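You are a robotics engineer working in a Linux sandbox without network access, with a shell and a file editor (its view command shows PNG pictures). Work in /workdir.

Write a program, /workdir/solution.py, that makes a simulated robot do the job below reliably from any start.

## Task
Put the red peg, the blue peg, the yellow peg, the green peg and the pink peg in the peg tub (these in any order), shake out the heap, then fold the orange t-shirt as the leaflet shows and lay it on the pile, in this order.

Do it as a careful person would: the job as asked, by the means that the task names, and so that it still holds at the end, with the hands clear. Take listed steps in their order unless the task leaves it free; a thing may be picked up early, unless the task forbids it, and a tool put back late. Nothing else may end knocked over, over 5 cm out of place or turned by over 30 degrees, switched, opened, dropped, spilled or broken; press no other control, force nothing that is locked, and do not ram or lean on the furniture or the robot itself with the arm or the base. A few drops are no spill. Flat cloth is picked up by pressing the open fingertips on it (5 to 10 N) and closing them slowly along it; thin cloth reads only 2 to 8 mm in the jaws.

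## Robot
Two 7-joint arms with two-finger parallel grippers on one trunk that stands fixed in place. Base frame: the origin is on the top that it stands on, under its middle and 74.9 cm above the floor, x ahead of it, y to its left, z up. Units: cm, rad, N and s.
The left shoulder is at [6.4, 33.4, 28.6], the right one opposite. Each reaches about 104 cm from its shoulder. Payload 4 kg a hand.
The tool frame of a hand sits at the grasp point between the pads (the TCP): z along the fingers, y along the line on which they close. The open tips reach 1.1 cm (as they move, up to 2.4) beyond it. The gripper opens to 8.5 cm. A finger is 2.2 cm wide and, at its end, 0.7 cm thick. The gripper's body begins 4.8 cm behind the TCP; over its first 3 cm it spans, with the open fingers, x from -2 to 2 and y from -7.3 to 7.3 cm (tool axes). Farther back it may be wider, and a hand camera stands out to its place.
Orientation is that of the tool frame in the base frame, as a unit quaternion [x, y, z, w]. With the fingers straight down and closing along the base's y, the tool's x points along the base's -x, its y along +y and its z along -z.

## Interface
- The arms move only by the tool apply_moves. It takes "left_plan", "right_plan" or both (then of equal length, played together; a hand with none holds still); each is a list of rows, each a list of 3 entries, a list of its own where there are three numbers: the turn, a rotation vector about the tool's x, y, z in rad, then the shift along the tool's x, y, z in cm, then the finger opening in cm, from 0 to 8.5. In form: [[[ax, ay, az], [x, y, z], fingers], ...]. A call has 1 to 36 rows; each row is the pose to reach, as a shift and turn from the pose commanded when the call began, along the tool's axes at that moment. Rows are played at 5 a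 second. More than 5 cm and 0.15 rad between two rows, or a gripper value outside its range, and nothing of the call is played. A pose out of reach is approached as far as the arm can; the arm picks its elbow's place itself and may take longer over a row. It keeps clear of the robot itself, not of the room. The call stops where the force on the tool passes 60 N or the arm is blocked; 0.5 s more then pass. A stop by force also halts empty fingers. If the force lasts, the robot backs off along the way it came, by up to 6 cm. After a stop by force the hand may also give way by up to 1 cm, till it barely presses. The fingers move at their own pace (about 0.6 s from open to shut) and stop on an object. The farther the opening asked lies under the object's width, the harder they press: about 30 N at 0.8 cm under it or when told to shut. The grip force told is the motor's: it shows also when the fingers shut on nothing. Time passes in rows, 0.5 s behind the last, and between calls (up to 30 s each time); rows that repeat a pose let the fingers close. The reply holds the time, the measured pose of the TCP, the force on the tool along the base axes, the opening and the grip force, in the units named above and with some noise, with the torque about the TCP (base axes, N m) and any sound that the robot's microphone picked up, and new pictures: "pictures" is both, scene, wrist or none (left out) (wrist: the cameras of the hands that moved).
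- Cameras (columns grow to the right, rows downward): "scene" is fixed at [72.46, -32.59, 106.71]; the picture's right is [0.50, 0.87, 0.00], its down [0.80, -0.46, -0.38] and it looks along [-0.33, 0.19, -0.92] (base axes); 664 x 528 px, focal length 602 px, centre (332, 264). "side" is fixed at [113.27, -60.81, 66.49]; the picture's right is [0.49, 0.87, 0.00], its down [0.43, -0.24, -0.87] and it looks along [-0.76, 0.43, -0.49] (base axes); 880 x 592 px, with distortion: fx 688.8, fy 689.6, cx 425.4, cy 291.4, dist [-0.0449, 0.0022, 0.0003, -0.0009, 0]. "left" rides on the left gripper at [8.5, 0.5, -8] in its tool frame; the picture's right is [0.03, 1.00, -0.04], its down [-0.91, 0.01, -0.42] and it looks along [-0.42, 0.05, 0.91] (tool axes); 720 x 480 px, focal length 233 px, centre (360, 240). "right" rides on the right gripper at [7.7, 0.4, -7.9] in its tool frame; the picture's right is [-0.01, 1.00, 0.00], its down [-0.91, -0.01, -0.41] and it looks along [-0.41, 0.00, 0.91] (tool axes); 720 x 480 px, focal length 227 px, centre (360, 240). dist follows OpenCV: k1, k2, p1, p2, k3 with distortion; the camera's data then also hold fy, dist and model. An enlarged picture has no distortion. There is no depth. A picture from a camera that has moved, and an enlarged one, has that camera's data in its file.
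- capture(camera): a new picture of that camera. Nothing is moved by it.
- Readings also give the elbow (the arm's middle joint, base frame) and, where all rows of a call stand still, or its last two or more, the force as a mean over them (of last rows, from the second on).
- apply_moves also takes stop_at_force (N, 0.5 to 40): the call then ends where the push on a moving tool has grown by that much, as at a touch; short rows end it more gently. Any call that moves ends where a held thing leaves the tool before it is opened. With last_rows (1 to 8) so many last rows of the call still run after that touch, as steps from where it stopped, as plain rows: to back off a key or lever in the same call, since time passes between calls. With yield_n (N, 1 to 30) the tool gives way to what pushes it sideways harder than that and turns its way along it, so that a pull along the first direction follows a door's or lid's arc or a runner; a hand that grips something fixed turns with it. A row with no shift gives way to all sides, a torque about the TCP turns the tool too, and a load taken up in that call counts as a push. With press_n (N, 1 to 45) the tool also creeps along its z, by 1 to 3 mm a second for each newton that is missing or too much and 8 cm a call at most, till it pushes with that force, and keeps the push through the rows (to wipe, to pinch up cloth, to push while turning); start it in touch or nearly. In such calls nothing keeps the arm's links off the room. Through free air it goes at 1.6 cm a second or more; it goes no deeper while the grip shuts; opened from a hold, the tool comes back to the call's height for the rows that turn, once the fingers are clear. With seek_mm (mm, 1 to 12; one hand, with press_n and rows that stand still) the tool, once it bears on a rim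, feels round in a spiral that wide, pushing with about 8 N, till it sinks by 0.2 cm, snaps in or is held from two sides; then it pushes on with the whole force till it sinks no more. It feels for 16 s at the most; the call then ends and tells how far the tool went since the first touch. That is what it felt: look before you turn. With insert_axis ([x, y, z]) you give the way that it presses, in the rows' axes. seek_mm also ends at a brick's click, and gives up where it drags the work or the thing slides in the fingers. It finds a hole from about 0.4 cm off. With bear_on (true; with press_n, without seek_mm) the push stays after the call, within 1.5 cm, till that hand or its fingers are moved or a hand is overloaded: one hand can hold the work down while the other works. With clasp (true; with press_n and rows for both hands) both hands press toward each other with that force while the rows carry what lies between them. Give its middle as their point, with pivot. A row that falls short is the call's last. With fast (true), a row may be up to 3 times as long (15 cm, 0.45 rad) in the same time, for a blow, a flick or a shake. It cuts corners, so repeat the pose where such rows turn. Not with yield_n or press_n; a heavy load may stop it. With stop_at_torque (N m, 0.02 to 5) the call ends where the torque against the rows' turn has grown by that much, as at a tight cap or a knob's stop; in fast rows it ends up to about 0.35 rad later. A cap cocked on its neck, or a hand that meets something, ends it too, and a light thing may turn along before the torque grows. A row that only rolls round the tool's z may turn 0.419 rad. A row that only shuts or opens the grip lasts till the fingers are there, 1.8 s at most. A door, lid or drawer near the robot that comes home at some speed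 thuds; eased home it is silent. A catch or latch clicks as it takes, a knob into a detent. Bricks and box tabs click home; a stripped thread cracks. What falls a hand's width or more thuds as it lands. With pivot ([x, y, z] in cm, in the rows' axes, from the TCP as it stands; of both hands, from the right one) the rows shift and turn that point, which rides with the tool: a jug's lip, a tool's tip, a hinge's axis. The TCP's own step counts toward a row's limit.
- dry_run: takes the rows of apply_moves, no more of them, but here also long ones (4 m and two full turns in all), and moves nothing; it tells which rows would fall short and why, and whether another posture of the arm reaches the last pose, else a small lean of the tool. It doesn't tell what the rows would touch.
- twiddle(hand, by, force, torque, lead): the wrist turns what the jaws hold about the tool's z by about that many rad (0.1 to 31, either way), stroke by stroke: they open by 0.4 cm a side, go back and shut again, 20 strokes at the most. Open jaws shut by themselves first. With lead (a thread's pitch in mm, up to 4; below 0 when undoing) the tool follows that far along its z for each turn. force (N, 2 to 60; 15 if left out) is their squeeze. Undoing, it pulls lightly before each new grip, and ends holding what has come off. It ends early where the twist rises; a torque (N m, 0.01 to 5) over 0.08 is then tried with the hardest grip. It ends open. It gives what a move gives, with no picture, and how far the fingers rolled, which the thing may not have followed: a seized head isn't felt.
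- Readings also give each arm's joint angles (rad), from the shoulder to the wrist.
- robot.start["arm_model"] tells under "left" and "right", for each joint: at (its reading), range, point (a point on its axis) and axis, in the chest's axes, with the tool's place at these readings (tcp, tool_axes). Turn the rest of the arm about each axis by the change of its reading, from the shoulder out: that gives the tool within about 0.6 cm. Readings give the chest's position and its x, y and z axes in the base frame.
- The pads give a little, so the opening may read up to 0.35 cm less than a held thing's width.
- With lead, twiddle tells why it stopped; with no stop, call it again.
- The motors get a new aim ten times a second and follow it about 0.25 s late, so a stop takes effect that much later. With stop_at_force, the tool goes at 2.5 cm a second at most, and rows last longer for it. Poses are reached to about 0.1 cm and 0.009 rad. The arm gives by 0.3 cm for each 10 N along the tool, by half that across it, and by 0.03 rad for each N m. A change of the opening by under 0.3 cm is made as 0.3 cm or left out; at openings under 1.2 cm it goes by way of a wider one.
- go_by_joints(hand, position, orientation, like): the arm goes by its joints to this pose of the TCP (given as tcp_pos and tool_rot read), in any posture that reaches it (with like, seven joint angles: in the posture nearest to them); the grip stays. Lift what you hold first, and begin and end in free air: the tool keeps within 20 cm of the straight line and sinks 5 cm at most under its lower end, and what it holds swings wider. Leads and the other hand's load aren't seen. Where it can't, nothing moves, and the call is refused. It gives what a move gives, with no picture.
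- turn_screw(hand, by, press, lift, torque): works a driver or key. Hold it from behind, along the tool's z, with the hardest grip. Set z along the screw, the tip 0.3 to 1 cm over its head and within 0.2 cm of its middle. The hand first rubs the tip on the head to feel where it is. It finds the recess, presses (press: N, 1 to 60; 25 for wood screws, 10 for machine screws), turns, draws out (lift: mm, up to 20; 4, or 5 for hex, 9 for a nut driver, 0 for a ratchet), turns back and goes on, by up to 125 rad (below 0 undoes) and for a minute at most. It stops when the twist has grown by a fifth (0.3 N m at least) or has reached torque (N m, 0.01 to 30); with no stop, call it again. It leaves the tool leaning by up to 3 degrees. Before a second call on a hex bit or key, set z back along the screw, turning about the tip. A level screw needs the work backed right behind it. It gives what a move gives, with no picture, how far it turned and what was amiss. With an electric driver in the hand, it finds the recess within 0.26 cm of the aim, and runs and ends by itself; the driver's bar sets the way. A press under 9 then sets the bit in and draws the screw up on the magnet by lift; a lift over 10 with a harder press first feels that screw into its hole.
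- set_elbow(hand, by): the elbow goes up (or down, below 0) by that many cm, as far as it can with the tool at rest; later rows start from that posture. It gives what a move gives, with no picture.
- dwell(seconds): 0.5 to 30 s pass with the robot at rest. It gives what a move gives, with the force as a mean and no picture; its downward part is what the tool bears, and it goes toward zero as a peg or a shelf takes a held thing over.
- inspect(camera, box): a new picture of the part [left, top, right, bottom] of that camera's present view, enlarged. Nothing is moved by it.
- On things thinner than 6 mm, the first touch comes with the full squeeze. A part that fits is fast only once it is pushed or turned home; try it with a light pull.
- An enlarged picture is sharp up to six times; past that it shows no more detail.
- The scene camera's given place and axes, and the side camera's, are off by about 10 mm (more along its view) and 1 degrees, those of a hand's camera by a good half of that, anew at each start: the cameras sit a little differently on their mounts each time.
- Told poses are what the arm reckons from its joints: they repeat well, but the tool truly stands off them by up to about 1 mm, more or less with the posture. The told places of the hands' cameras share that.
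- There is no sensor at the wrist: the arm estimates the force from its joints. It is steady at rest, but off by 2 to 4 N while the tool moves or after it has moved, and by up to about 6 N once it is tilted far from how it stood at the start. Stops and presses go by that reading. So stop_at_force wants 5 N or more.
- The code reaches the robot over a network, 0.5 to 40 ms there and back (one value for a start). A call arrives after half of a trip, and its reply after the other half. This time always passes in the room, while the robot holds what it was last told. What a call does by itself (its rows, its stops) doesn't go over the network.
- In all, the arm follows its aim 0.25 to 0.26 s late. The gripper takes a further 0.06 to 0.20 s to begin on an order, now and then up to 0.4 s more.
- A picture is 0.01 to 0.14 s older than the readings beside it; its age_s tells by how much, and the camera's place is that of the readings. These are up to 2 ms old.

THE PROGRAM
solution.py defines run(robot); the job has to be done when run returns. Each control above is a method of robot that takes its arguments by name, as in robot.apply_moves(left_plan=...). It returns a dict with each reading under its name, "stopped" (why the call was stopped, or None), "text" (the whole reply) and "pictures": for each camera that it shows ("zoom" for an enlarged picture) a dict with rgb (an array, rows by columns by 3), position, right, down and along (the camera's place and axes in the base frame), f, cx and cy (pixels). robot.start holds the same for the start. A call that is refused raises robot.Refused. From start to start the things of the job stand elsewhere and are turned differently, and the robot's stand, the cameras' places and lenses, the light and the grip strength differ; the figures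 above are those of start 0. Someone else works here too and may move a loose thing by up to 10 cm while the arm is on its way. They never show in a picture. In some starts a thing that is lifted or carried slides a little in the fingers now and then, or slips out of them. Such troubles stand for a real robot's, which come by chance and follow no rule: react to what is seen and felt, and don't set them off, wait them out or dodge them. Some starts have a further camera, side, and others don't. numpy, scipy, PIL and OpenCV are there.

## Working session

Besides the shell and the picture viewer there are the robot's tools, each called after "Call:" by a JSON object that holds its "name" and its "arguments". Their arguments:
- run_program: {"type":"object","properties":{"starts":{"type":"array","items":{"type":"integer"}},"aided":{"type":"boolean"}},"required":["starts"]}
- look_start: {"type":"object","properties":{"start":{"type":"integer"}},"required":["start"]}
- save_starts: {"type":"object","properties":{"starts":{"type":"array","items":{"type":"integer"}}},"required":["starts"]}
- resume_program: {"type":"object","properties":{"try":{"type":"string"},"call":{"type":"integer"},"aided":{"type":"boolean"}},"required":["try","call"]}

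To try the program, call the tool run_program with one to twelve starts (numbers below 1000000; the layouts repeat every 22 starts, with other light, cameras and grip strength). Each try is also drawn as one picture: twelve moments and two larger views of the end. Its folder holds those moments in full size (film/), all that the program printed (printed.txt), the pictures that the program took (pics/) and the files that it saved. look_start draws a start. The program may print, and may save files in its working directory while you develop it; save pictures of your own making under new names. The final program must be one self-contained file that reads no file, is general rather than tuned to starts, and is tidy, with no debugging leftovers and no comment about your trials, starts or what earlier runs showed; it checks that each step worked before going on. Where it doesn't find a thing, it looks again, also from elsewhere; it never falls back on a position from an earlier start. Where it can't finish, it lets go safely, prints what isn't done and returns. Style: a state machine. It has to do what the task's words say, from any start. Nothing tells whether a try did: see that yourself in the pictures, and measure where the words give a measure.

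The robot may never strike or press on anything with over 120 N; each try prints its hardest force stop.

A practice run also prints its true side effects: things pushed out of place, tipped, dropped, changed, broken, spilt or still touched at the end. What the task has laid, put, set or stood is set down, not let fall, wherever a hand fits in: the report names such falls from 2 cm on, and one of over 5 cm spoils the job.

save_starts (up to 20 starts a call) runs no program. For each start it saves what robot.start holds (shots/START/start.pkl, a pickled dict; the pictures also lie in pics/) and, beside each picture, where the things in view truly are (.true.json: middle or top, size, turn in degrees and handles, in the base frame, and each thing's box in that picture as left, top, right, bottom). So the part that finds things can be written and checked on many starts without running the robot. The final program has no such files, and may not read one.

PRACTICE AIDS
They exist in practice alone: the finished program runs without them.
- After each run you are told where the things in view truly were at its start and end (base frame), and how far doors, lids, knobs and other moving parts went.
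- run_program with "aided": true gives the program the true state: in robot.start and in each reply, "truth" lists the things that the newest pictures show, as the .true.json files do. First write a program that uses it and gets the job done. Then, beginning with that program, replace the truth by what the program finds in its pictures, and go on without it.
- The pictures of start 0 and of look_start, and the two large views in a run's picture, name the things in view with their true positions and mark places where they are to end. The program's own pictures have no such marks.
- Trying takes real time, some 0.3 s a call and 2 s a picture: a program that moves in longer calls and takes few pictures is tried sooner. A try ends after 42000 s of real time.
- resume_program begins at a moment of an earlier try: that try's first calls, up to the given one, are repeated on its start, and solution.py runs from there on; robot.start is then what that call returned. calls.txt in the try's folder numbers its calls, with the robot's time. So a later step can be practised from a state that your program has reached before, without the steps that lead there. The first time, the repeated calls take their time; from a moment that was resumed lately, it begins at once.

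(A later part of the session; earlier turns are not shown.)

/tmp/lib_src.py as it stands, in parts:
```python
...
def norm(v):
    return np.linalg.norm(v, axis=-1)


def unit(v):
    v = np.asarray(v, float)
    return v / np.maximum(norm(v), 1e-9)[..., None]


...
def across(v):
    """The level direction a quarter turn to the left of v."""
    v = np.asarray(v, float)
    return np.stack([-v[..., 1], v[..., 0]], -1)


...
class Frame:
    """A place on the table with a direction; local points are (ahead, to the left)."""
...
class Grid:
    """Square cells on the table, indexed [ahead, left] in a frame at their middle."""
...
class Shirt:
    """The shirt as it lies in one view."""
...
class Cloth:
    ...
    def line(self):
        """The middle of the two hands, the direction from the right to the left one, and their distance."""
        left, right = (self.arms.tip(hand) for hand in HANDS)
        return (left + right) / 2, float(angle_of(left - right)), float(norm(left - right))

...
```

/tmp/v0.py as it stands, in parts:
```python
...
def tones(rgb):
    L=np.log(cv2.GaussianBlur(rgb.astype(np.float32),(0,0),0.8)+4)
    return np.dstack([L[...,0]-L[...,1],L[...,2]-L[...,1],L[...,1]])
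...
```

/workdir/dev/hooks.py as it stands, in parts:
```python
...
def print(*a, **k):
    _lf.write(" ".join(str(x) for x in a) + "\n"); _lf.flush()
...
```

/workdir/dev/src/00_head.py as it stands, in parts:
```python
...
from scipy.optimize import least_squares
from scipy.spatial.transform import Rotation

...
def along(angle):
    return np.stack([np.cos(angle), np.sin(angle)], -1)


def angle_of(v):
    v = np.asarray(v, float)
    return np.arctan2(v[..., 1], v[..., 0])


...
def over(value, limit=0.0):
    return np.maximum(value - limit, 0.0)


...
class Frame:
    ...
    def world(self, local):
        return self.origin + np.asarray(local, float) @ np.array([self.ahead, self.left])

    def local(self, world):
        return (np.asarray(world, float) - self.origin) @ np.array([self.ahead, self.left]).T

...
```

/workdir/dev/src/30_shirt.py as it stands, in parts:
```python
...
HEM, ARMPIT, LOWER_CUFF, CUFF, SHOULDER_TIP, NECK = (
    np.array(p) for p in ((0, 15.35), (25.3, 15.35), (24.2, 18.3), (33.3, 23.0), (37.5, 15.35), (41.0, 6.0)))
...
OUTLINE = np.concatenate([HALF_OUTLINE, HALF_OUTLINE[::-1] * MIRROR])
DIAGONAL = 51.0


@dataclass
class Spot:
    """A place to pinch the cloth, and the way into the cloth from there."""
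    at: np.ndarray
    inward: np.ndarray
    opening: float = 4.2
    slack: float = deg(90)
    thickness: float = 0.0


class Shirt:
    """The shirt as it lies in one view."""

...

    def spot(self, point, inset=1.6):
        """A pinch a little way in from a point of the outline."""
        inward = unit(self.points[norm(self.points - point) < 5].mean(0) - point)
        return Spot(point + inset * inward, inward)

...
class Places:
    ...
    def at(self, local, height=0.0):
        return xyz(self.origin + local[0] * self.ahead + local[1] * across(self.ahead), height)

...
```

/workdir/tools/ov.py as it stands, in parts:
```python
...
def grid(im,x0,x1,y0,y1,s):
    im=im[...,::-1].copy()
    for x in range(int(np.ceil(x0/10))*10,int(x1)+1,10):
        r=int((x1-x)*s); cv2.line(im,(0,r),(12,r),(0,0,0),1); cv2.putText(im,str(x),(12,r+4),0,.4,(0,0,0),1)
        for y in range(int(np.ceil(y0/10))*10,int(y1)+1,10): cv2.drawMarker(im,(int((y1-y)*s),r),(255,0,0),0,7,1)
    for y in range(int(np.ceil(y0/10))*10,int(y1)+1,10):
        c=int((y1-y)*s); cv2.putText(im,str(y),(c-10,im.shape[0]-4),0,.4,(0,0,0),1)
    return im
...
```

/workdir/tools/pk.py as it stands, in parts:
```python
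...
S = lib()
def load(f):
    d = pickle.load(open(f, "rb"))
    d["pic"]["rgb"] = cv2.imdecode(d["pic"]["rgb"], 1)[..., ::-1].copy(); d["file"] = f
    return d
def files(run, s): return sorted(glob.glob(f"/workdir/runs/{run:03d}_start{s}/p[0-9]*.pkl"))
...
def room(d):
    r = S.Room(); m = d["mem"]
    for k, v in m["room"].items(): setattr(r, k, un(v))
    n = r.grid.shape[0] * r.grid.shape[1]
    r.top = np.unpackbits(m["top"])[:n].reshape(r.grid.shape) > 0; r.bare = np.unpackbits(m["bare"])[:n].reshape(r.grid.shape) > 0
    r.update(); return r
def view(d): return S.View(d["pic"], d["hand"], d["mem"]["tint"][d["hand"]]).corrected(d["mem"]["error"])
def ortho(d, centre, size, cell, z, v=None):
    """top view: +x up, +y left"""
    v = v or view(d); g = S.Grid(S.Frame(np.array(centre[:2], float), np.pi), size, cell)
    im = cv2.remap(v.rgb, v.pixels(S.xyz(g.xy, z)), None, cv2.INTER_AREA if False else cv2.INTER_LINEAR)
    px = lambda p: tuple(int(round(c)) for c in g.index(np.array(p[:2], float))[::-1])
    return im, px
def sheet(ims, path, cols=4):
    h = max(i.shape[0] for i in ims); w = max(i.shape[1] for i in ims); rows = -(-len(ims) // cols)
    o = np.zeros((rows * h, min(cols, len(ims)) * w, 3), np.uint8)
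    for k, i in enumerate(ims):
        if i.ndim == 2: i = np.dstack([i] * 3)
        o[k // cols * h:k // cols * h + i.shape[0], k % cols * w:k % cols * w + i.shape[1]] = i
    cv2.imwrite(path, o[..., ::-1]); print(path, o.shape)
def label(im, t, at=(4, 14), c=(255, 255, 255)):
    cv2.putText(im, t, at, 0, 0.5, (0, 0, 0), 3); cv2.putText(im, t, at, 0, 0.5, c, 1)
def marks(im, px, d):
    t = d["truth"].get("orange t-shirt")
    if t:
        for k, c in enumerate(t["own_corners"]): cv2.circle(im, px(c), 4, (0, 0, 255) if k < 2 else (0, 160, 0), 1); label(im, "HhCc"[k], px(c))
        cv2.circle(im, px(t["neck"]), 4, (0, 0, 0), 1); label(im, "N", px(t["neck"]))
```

View /workdir/view/a.png

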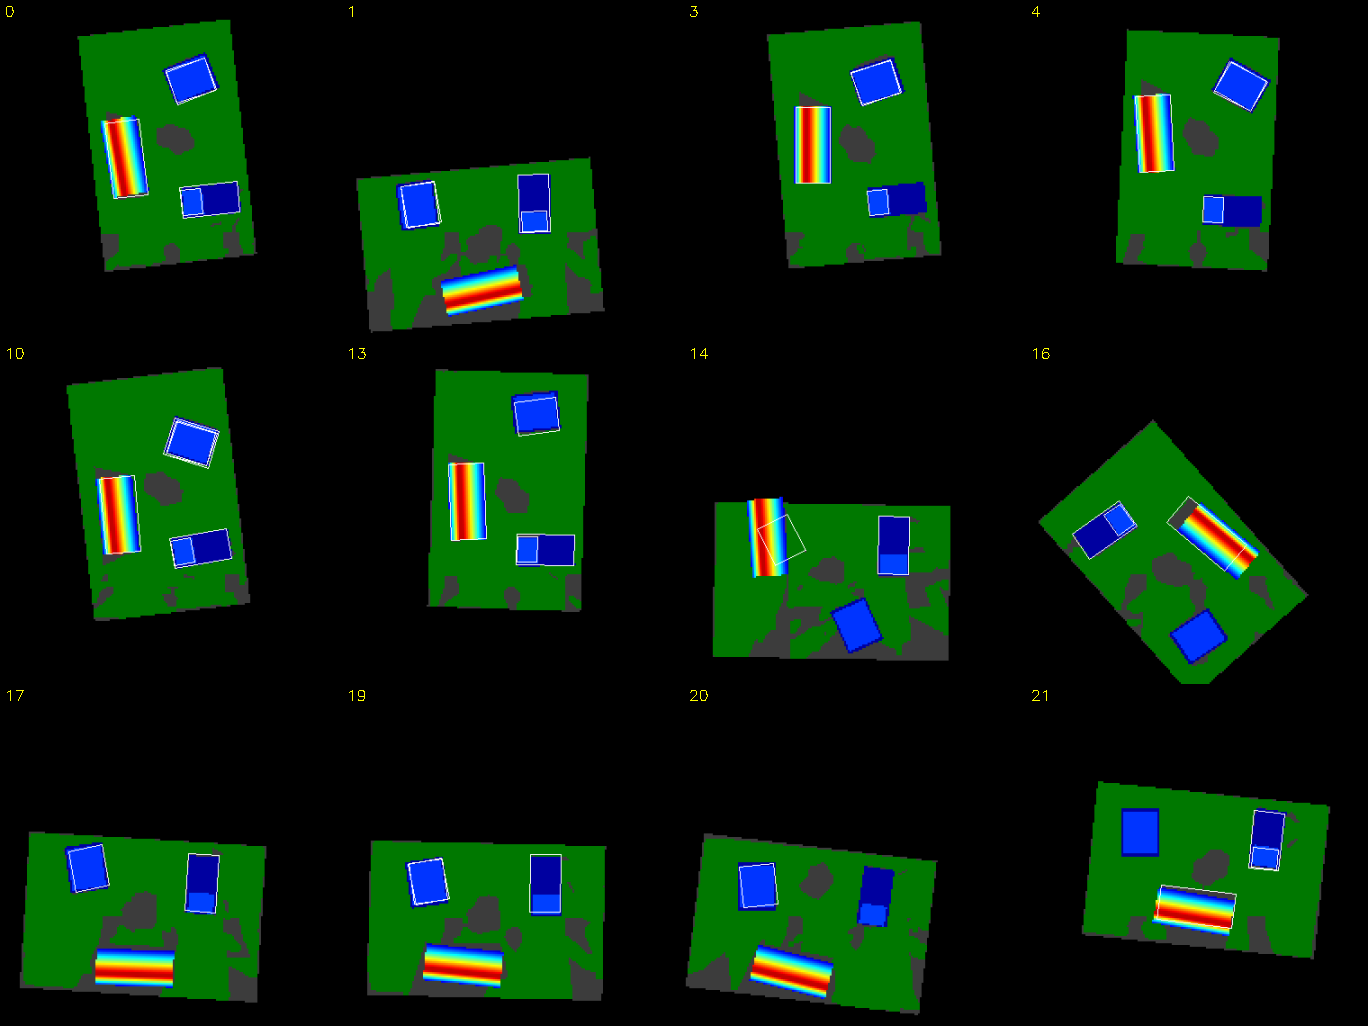

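```bash
cd /workdir && cat > /tmp/a.py <<'EOF'
import sys; sys.path.insert(0,'/workdir/tools')
from pk import *
ims=[]
for s in (3,4,5,6,8,10,13,21):
    d=load(files(26,s)[-1]); t=d['truth']['orange t-shirt']
    if s==3: print(t); print(d['truth']['red peg']); print(d['truth']['peg tub'])
    sh=S.Shirt(view(d),room(d),S.Grid(S.Frame(np.mean(t['own_corners'],0)[:2],0.0),(90,90),0.5))
    im,px=ortho(d,(sh.outline.min(0)+sh.outline.max(0))/2,(60,60),0.125,0.3); marks(im,px,d); label(im,str(s)); ims.append(im)
sheet(ims,'/workdir/view/a.png')
EOF
python3 /tmp/a.py
```

```text
{'name': 'orange t-shirt', 'centre': [66.8, -14.4, 0.1], 'corners': [[62.6, 6.5, 0.7], [46.7, -3.3, 0.5], [56.6, -32.9, -0.4], [86.4, -34.6, 0.2]], 'top_z': 2.2, 'own_corners': [[85.1, -34.9, 1.1], [56.1, -32.7, 0.6], [47.7, -3.0, 0.3], [60.5, -18.0, -0.5]], 'lies_open': 0.61, 'neck': [62.2, 3.3, 1.6], 'call': 132}
{'name': 'red peg', 'centre': [30.8, -12.4, 1.3], 'size': [7.4, 1.9, 1.2], 'yaw': 94.0, 'tilt': 0, 'foot_top_z': [0.7, 1.9], 'call': 132}
{'name': 'peg tub', 'centre': [27.6, -12.6, 2.1], 'size': [14.0, 11.0, 3.6], 'yaw': 5.0, 'tilt': 0, 'foot_top_z': [0.3, 3.9], 'call': 129}
/workdir/view/a.png (960, 1920, 3)
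```

View /workdir/view/a.png

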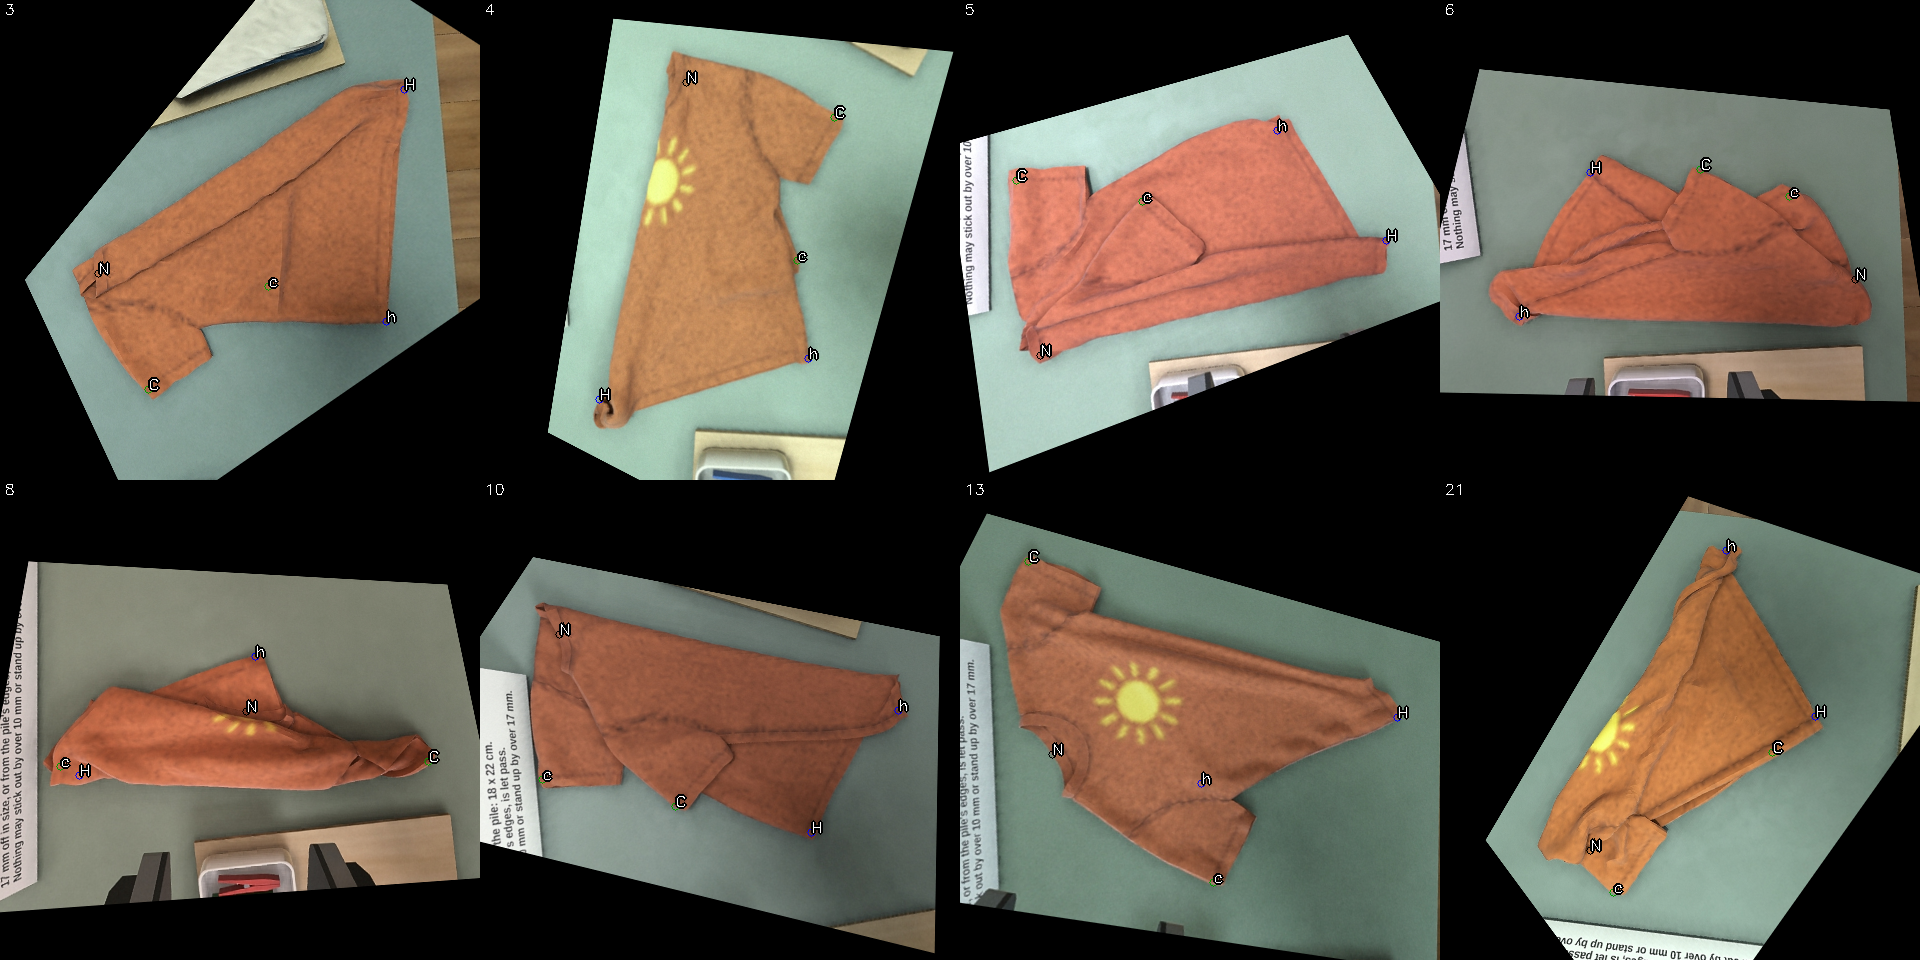

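```bash
cd /workdir && python3 - <<'EOF'
import re
p='dev/src/30_shirt.py'; s=open(p).read()
s=s.replace('''DIAGONAL = 51.0

''','''DIAGONAL = 51.0


def walk(polygon, step):
    """Points at even steps round a polygon, and the way inward from each."""
    closed = np.r_[polygon, polygon[:1]]
    gone = np.r_[0, np.cumsum(norm(np.diff(closed, axis=0)))]
    points = np.stack([np.interp(np.arange(0, gone[-1], step), gone, c) for c in closed.T], -1)
    forward = unit(np.roll(points, -1, 0) - np.roll(points, 1, 0))
    return points, across(forward) * np.sign((across(points) * forward).sum())


RIM, RIM_INWARD = walk(OUTLINE, 1.0)

''')
s=s.replace('''    def spot(self, point, inset=1.6):''','''    def stitching(self, points, inward):
        """How clearly a line of stitches runs beside the outline at each of its points, from 0 to 1."""
        depths, beside = np.arange(0.5, 2.5, 0.1), np.arange(-1.5, 1.6, 0.25)
        patch = points[:, None, None] + depths[:, None, None] * inward[:, None, None] + beside[:, None] * across(inward)[:, None, None]
        light = ndimage.uniform_filter1d(np.nan_to_num(self.grid.at(self.tones[..., 2], patch)).mean(2), 3, 0, mode="wrap")
        groove = np.minimum(light[:, :-8], light[:, 8:]) - light[:, 4:-4]
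        return groove.max(1), light

    def spot(self, point, inset=1.6):''')
open(p,'w').write(s)
EOF
cat > /tmp/a.py <<'EOF'
import sys; sys.path.insert(0,'/workdir/tools')
from pk import *
from scipy import ndimage
ims=[]
for s in (3,4,5,6,8,10,13,21):
    d=load(files(26,s)[-1]); t=d['truth']['orange t-shirt']
    sh=S.Shirt(view(d),room(d),S.Grid(S.Frame(np.array(t['centre'][:2]),0.0),(80,80),0.125))
    pts,inw=S.walk(ndimage.gaussian_filter1d(sh.outline,3,0,mode='wrap'),1.0)
    g,light=sh.stitching(pts,inw)
    im=np.clip(128+600*(light-np.median(light,1,keepdims=True)),0,255).astype(np.uint8).T
    im=cv2.resize(im,None,fx=7,fy=3,interpolation=cv2.INTER_NEAREST); im=np.dstack([np.vstack([im,np.zeros((50,im.shape[1]),np.uint8)])]*3).copy()
    for i,v in enumerate(g): cv2.line(im,(i*7+3,109),(i*7+3,109-int(max(v,0)*300)),(0,255,0),3)
    for k,c in enumerate(t['own_corners']+[t['neck']]):
        dd=S.norm(pts-c[:2])
        if dd.min()<2.5: label(im,"HhCcN"[k],(int(dd.argmin()*7),75))
    label(im,str(s)); ims.append(im)
sheet(ims,'/workdir/view/a.png',1)
EOF
python3 /tmp/a.py
```

```text
/workdir/view/a.png (880, 1022, 3)
```

View /workdir/view/a.png

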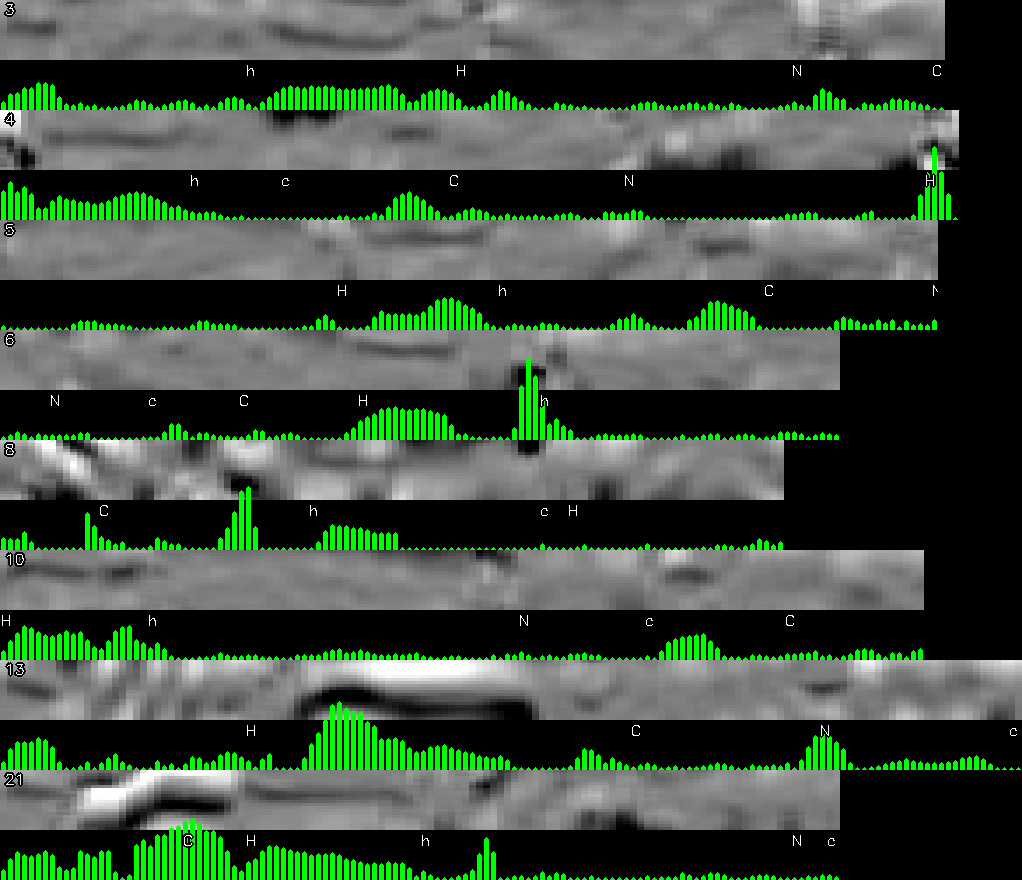

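```bash
cd /workdir && python3 - <<'EOF'
p='dev/src/30_shirt.py'; s=open(p).read()
s=s.replace('''        groove = np.minimum(light[:, :-8], light[:, 8:]) - light[:, 4:-4]
        return groove.max(1), light
''','''        groove = np.minimum(light[:, :-8], light[:, 8:]) - light[:, 4:-4]
        return np.clip((groove.max(1) - 0.025) / 0.035, 0, 1) * (np.ptp(light, axis=1) < 0.22)

    def match(self):
        """The frame in which the flat shirt's rim follows the most of this outline, and how well at each point."""
        points, inward = walk(ndimage.gaussian_filter1d(self.outline, 3, 0, mode="wrap"), 1.0)
        stitched, grid = self.stitching(points, inward), Grid(Frame(self.centre, 0.0), (90, 90), 0.5)
        nearest = cKDTree(points).query(grid.xy)[1]
        angle = (angle_of(inward[::3])[:, None] - angle_of(RIM_INWARD)).ravel()

        def turned(local):
            return local[..., :1] * along(angle)[:, None] + local[..., 1:] * across(along(angle))[:, None]

        origin = np.repeat(points[::3], len(RIM), 0) - turned(np.tile(RIM, (len(points[::3]), 1))[:, None])[:, 0]
        for spread, count in ((1.5, 300), (1.2, 100), (1.0, 30), (0.9, 10), (0.9, 1)):
            arm = turned(RIM)
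            near = grid.at(nearest, origin[:, None] + arm)
            gap = points[near] - origin[:, None] - arm
            follows = np.exp(-0.5 * (norm(gap) / spread) ** 2) * over((inward[near] * turned(RIM_INWARD)).sum(-1)) ** 4
            astray = norm(origin + 21 * along(angle) - self.centre)
            score = (follows * np.where(RIM_STITCHED, 0.5 + 1.5 * stitched[near], 1 - 0.6 * stitched[near])).sum(1) - astray
            best = np.argsort(-score)[:count]
            normal, weight = inward[near[best]], follows[best]
            slopes = np.dstack([normal, (across(arm[best]) * normal).sum(-1)])
            step = np.linalg.solve(np.einsum("hn,hni,hnj->hij", weight, slopes, slopes) + np.eye(3),
                                   np.einsum("hn,hni->hi", weight * (gap[best] * normal).sum(-1), slopes)[..., None])[..., 0]
            origin, angle = origin[best] + step[:, :2], angle[best] + step[:, 2]
        return Frame(origin[0], float(angle[0])), weight[0]
''')
s=s.replace('''RIM, RIM_INWARD = walk(OUTLINE, 1.0)
''','''RIM, RIM_INWARD = walk(OUTLINE, 1.0)
RIM_STITCHED = (RIM[:, 0] < 0.1) | (np.abs(RIM[:, 1]) > LOWER_CUFF[1]) & (RIM[:, 0] < CUFF[0])
''')
open(p,'w').write(s)
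p='dev/src/00_head.py'; s=open(p).read()
s=s.replace("from scipy.spatial.transform","from scipy.spatial import cKDTree\nfrom scipy.spatial.transform"); open(p,'w').write(s)
EOF
cat >> tools/pk.py <<'EOF'
def shirt(d):
    v = view(d); r = room(d)
    c = (v.position + v.axes[2] * (r.table - v.position[2]) / v.axes[2][2])[:2]
    t = d["truth"].get("orange t-shirt"); c = np.mean(d["mem"]["job"]["laid"], 0)
    return S.Shirt(v, r, S.Grid(S.Frame(np.array(c[:2], float), 0.0), (76, 76), 0.125))
def zooms(run, s): return [d for d in map(load, files(run, s)) if d["zoom"]]
EOF
cat > /tmp/a.py <<'EOF'
import sys,time; sys.path.insert(0,'/workdir/tools')
from pk import *
ims=[]
for s in (3,4,5,6,8,10,13,21):
    d=load(files(26,s)[-1]); sh=shirt(d)
    t=time.time(); f,w=sh.match(); t=time.time()-t
    im,px=ortho(d,(sh.outline.min(0)+sh.outline.max(0))/2,(64,64),0.2,0.3); marks(im,px,d); label(im,f"{s} {w.sum():.0f} hem {w[S.RIM[:,0]<0.1].sum():.0f} {t:.1f}s")
    for p,x in zip(f.world(S.RIM),w): cv2.circle(im,px(p),1,(0,255,0) if x>.5 else (0,0,255),-1)
    ims.append(im)
sheet(ims,'/workdir/view/a.png')
EOF
python3 /tmp/a.py
```

```text
/workdir/view/a.png (640, 1280, 3)
```

View /workdir/view/a.png

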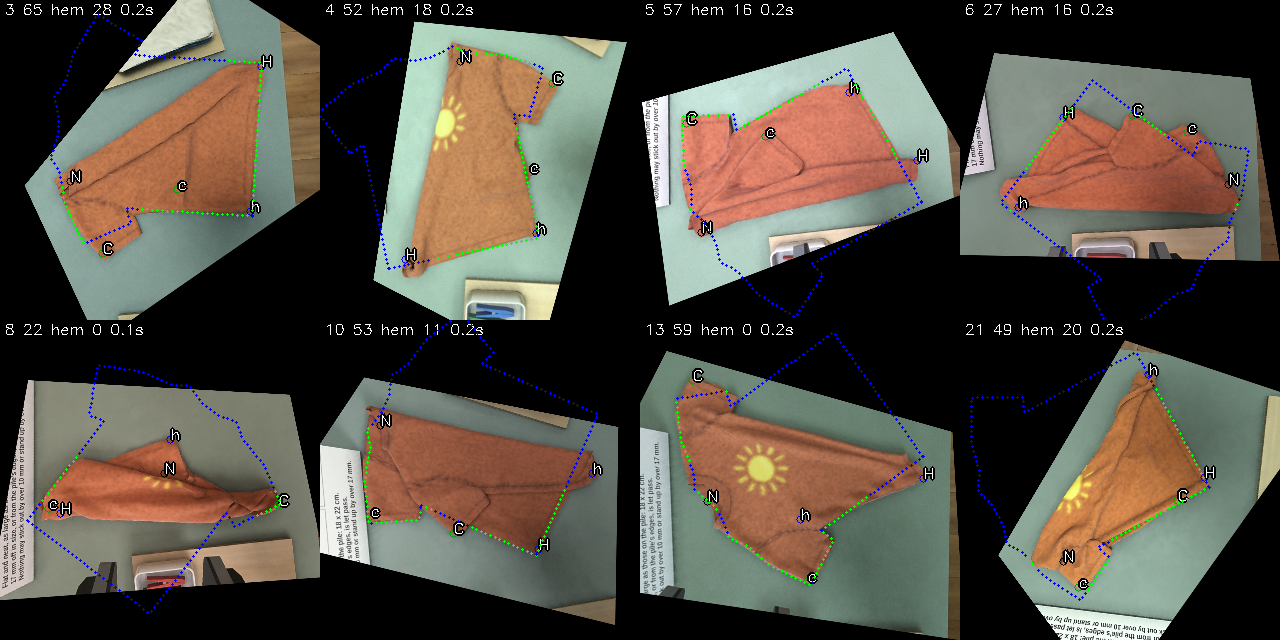

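```bash
cd /workdir && wc -l dev/e1[0-8].py; for f in e14 e15 e18; do echo "#### $f"; cat dev/$f.py; done; grep -n "def fold" -A22 dev/base0.py | head -60
```

```text
  18 dev/e10.py
  15 dev/e11.py
  10 dev/e12.py
  11 dev/e13.py
  12 dev/e14.py
  14 dev/e15.py
  13 dev/e16.py
  39 dev/e17.py
  18 dev/e18.py
 150 total
#### e14
def run(robot):
    b=Bot(robot); table=-0.6
    h='right'; R=tool(D(90),D(50))
    b.go(h,[60,-17,16],R,6,**FAST)
    epinch(b,{h:([60.8,-13.8],R,[0.5,0])},table+0.2,w=6)
    zoom(b,'side',[400,280,620,450])
    R2=tool(D(22),D(52)); c=np.array([math.cos(D(112)),math.sin(D(112)),0]); P=np.array([93.5,-12.3,4.6]); Z=np.array([0,0,1.])
    b.via({h:[([65,-13.8,10],R,0),([74,-13.8,22],R,0),([75,-13.8,32],tool(D(80),D(52)),0),(P+c*14+Z*28,R2,0)]},hold=2)
    zoom(b,'side',[480,250,800,580]); zoom(b,'scene',[300,300,660,528])
    b.via({h:[(P+c*14+Z*23,R2,0),(P+c*9+Z*19.5,R2,0),(P-c*6+Z*6,R2,0),(P-c*9+Z*3.0,R2,0)]},step=2.5)
    up(b,[h],w=4.5)
    b.go(h,[80,-13,36],tool(D(15),D(35)),8.5); b.cap('right'); zoom(b,'side',[480,420,740,592])
#### e15
def run(robot):
    b=Bot(robot); table=-0.6
    RL=tool(D(-15),D(18)); RR=tool(D(5),D(6))
    b.via({'left':[([70,2,22],RL,5)],'right':[([72,-26,20],RR,5)]},**FAST)
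    epinch(b,{'left':([76.3,-5.6],RL,[0,-0.5]),'right':([76.5,-23.0],RR,[0,0.5])},table+0.1,w=5)
    zoom(b,'side',[440,320,660,500])
    ym=-14.3; w=8.0
    def both(x,z,t): return {'left':([x,ym+w,z],lean(D(t),0,RL),0),'right':([x,ym-w,z],lean(D(t),0,RR),0)}
    seq(b,[both(72,9,0),both(63,20,-5),both(62,28,-5),both(70,28,10)],hold=2)
    zoom(b,'side',[400,230,660,470])
    seq(b,[both(70,20.5,5),both(65,17.5,0),both(51,5.5,-6),both(48,3.2,-6)],step=3)
    up(b,['left','right'],w=4)
    b.via({'left':[([45,5,30],None,None),([35,20,45],tool(0),None)],'right':[([45,-23,25],None,None),([40,-14,30],tool(0,D(25)),8.5)]},**FAST)
    b.cap('right'); zoom(b,'side',[420,290,620,440])
#### e18
def run(robot):
    import pickle
    b=Bot(robot); H=('left','right'); S={'left':1,'right':-1}
    b.via({h:[([*b.pose(h)[0][:2],max(42,b.pose(h)[0][2])],None,8.5)] for h in H},**FAST)
    order=sorted(H,key=lambda h:S[h]*b.pose(h)[0][1])
    for h in order: joints_to(b,h,[44,24*S[h],50],tool(0,D(42)))
    out=[]
    def snap(*c):
        for k in c:
            rep=robot.capture(camera=k); out.append((k,{a:v for a,v in rep.items() if a!='text'}))
    snap('scene','left','right')
    b.via({h:[([36,22*S[h],48],tool(D(90*S[h]),D(22)),8.5)] for h in H},**FAST)
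    snap('left','right')
    b.via({h:[([40,24*S[h],46],tool(0,D(10)),8.5)] for h in H},**FAST)
    snap('left','right')
    b.via({'right':[([78,-15,42],tool(D(10),D(50)),8.5)],'left':[([28,48,46],tool(D(30),D(15)),8.5)]},**FAST)
    snap('scene','left','right')
    pickle.dump(out,open('survey.pkl','wb'))
```

```bash
cd /workdir && for f in e10 e11 e12 e13; do echo "#### $f"; cat dev/$f.py; done; grep -n "def arc" -A14 dev/base0.py | head -40; grep -n "def epinch" -A14 dev/base0.py
```

```text
#### e10
def run(robot):
    b=Bot(robot); table=-0.6
    R=tool(0)
    b.via({'left':[([66,6,22],tool(0,D(5)),4)],'right':[([41,-1,15],R,4)]},**FAST)
    pinch(b,{'left':([72.3,5.5],tool(0,D(5))),'right':([41.0,0.5],R)},table,w=4,pics='none')
    arcs(b,{'left':([72.3,-15.1],tool(0,D(22),D(-30))),'right':([41,-10.1],R)},table,n=8)
    b.cap('side')
    up(b,('left','right'))
    b.via({'left':[([55,0,30],None,None),([35,20,45],tool(0),None)],'right':[([42,-13,30],None,None),([42,-13,36],tool(0,D(25)),8.5)]},**FAST)
    b.cap('right')
    h='right'
    b.go(h,[70,-31,15],R,4,**FAST)
    pinch(b,{h:([72.3,-32.3],R)},table,w=4,pics='none')
    arcs(b,{h:([72.3,-14.9],R)},table,n=7,end=1.6)
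    up(b,[h]); b.go(h,[45,-28,12],**FAST); b.cap('side')
    pinch(b,{h:([41.0,-27.6],R)},table,w=4,pics='none')
    arcs(b,{h:([41,-18.6],R)},table,n=5)
    up(b,[h]); look(b,h,[59,-14]); b.cap('side')
#### e11
def run(robot):
    b=Bot(robot); table=-0.6
    R=tool(0); h='right'
    b.go(h,[42,-26,12],R,3.6,**FAST)
    epinch(b,{h:([42.0,-26.0],R,[0,1])},table)
    arcs(b,{h:([41,-20.0],R)},table,n=4,top=.9)
    up(b,[h]); look(b,h,[59,-14])
    RL=tool(D(90)); RR=tool(D(-90))
    b.via({'left':[([40,-5,18],RL,3.6)],'right':[([40,-23,18],RR,3.6)]},**FAST)
    epinch(b,{'left':([39.9,-8.0],RL,[1,0]),'right':([39.9,-20.5],RR,[1,0])},table+0.1)
    arcs(b,{'left':([77,-8.0],lean(D(22),D(-10),RL)),'right':([77,-20.5],lean(D(18),D(-5),RR))},table,n=13,top=.8,end=1.6)
    b.cap('side')
    up(b,('left','right'))
    b.via({'left':[([55,5,30],None,None),([35,20,45],tool(0),None)],'right':[([60,-23,30],None,None),([52,-13,36],tool(0,D(25)),8.5)]},**FAST)
    b.cap('right'); zoom(b,'side',[380,300,620,480])
#### e12
def run(robot):
    b=Bot(robot); table=-0.6
    h='right'; R=tool(D(-90))
    b.go(h,[58,-14.3,14],R,6,**FAST)
    epinch(b,{h:([60.8,-14.3],R,[0.5,0])},table+0.3,w=6)
    b.via({h:[([66,-14.3,10],R,0),([72,-14.3,20],R,0),([72,-14.3,30],R,0),([48,-14.3,30],R,0)]},hold=2)
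    zoom(b,'side',[330,150,600,400]); zoom(b,'scene',[200,200,450,420])
    b.via({h:[([46,-14.3,21],R,0),([49,-14.3,16],R,0),([62,-14.3,5],R,0),([65,-14.3,3],R,0)]},step=3)
    up(b,[h],w=4.5)
    look(b,h,[55,-14],z=30); zoom(b,'side',[330,200,600,400])
#### e13
def run(robot):
    b=Bot(robot); table=-0.6
    h='right'; R=lean(D(9),D(14),tool(D(-90)))
    b.go(h,[76,-14.6,14],R,5,**FAST)
    epinch(b,{h:([79.3,-14.6],R,[-0.5,0])},table-0.2,w=5)
    R=tool(D(-90))
    b.via({h:[([74,-14.6,10],None,0),([66,-14.6,22],R,0),([66,-14.6,29],R,0),([69,-14.6,29],lean(D(10),0,R),0)]},hold=2)
    zoom(b,'side',[380,230,620,450]); b.cap('left')
    b.via({h:[([69,-14.6,21.5],lean(D(10),0,R),0),([64,-14.6,19],R,0),([48,-14.6,5.5],R,0),([45,-14.6,3.2],R,0)]},step=3)
    up(b,[h],w=4.5)
    look(b,h,[55,-14],z=30); zoom(b,'side',[400,280,600,430])
117:def arcs(b,spec,table,n=6,top=0.75,end=0.9):
118-    """spec {hand:(xy_target,R_target)}"""
119-    paths={}
120-    for h,(g,R1) in spec.items():
121-        p0,R0=b.pose(h); d=np.array(g)-p0[:2]; L=np.linalg.norm(d); rv=Rot.from_matrix(R0.T@R1).as_rotvec()
122-        paths[h]=[]
123-        for k in range(1,n+1):
124-            a=math.pi*k/n; f=(1-math.cos(a))/2*0.6+0.4*k/n
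125-            paths[h].append((np.array([*(p0[:2]+d*f),p0[2]*(1-f)+f*(table+2.4+end)+top*L/2*math.sin(a)]),R0@Rot.from_rotvec(rv*f).as_matrix(),0))
126-    b.play(paths,tag='arc')
127-def up(b,hands,dz=9,w=3.5):
128-    release(b,hands,w); b.via({h:[(b.pose(h)[0]+[0,0,dz],None,None)] for h in hands})
129-def epinch(b,spec,table,w=3.6,above=6,depth=0.15):
130-    """spec {hand:(xy,R,inward)}: inner finger stays"""
131-    def z(R,w): return table+ext(w)*abs(R[2,2])+(w/2+0.35)*abs(R[2,1])+1.0*abs(R[2,0])
129:def epinch(b,spec,table,w=3.6,above=6,depth=0.15):
130-    """spec {hand:(xy,R,inward)}: inner finger stays"""
131-    def z(R,w): return table+ext(w)*abs(R[2,2])+(w/2+0.35)*abs(R[2,1])+1.0*abs(R[2,0])
132-    b.via({h:[([*g,table+above+2],R,w)] for h,(g,R,n) in spec.items()},tag='above',**FAST)
133-    b.via({h:[([*g,z(R,w)+0.3-depth],R,w,3)] for h,(g,R,n) in spec.items()},hold=1,tag='press')
134-    b.play({h:[(np.array([*(np.array(g)+np.array(n)*w*0.3),z(R,0)-depth]),R,0)] for h,(g,R,n) in spec.items()},tag='pinch')
```

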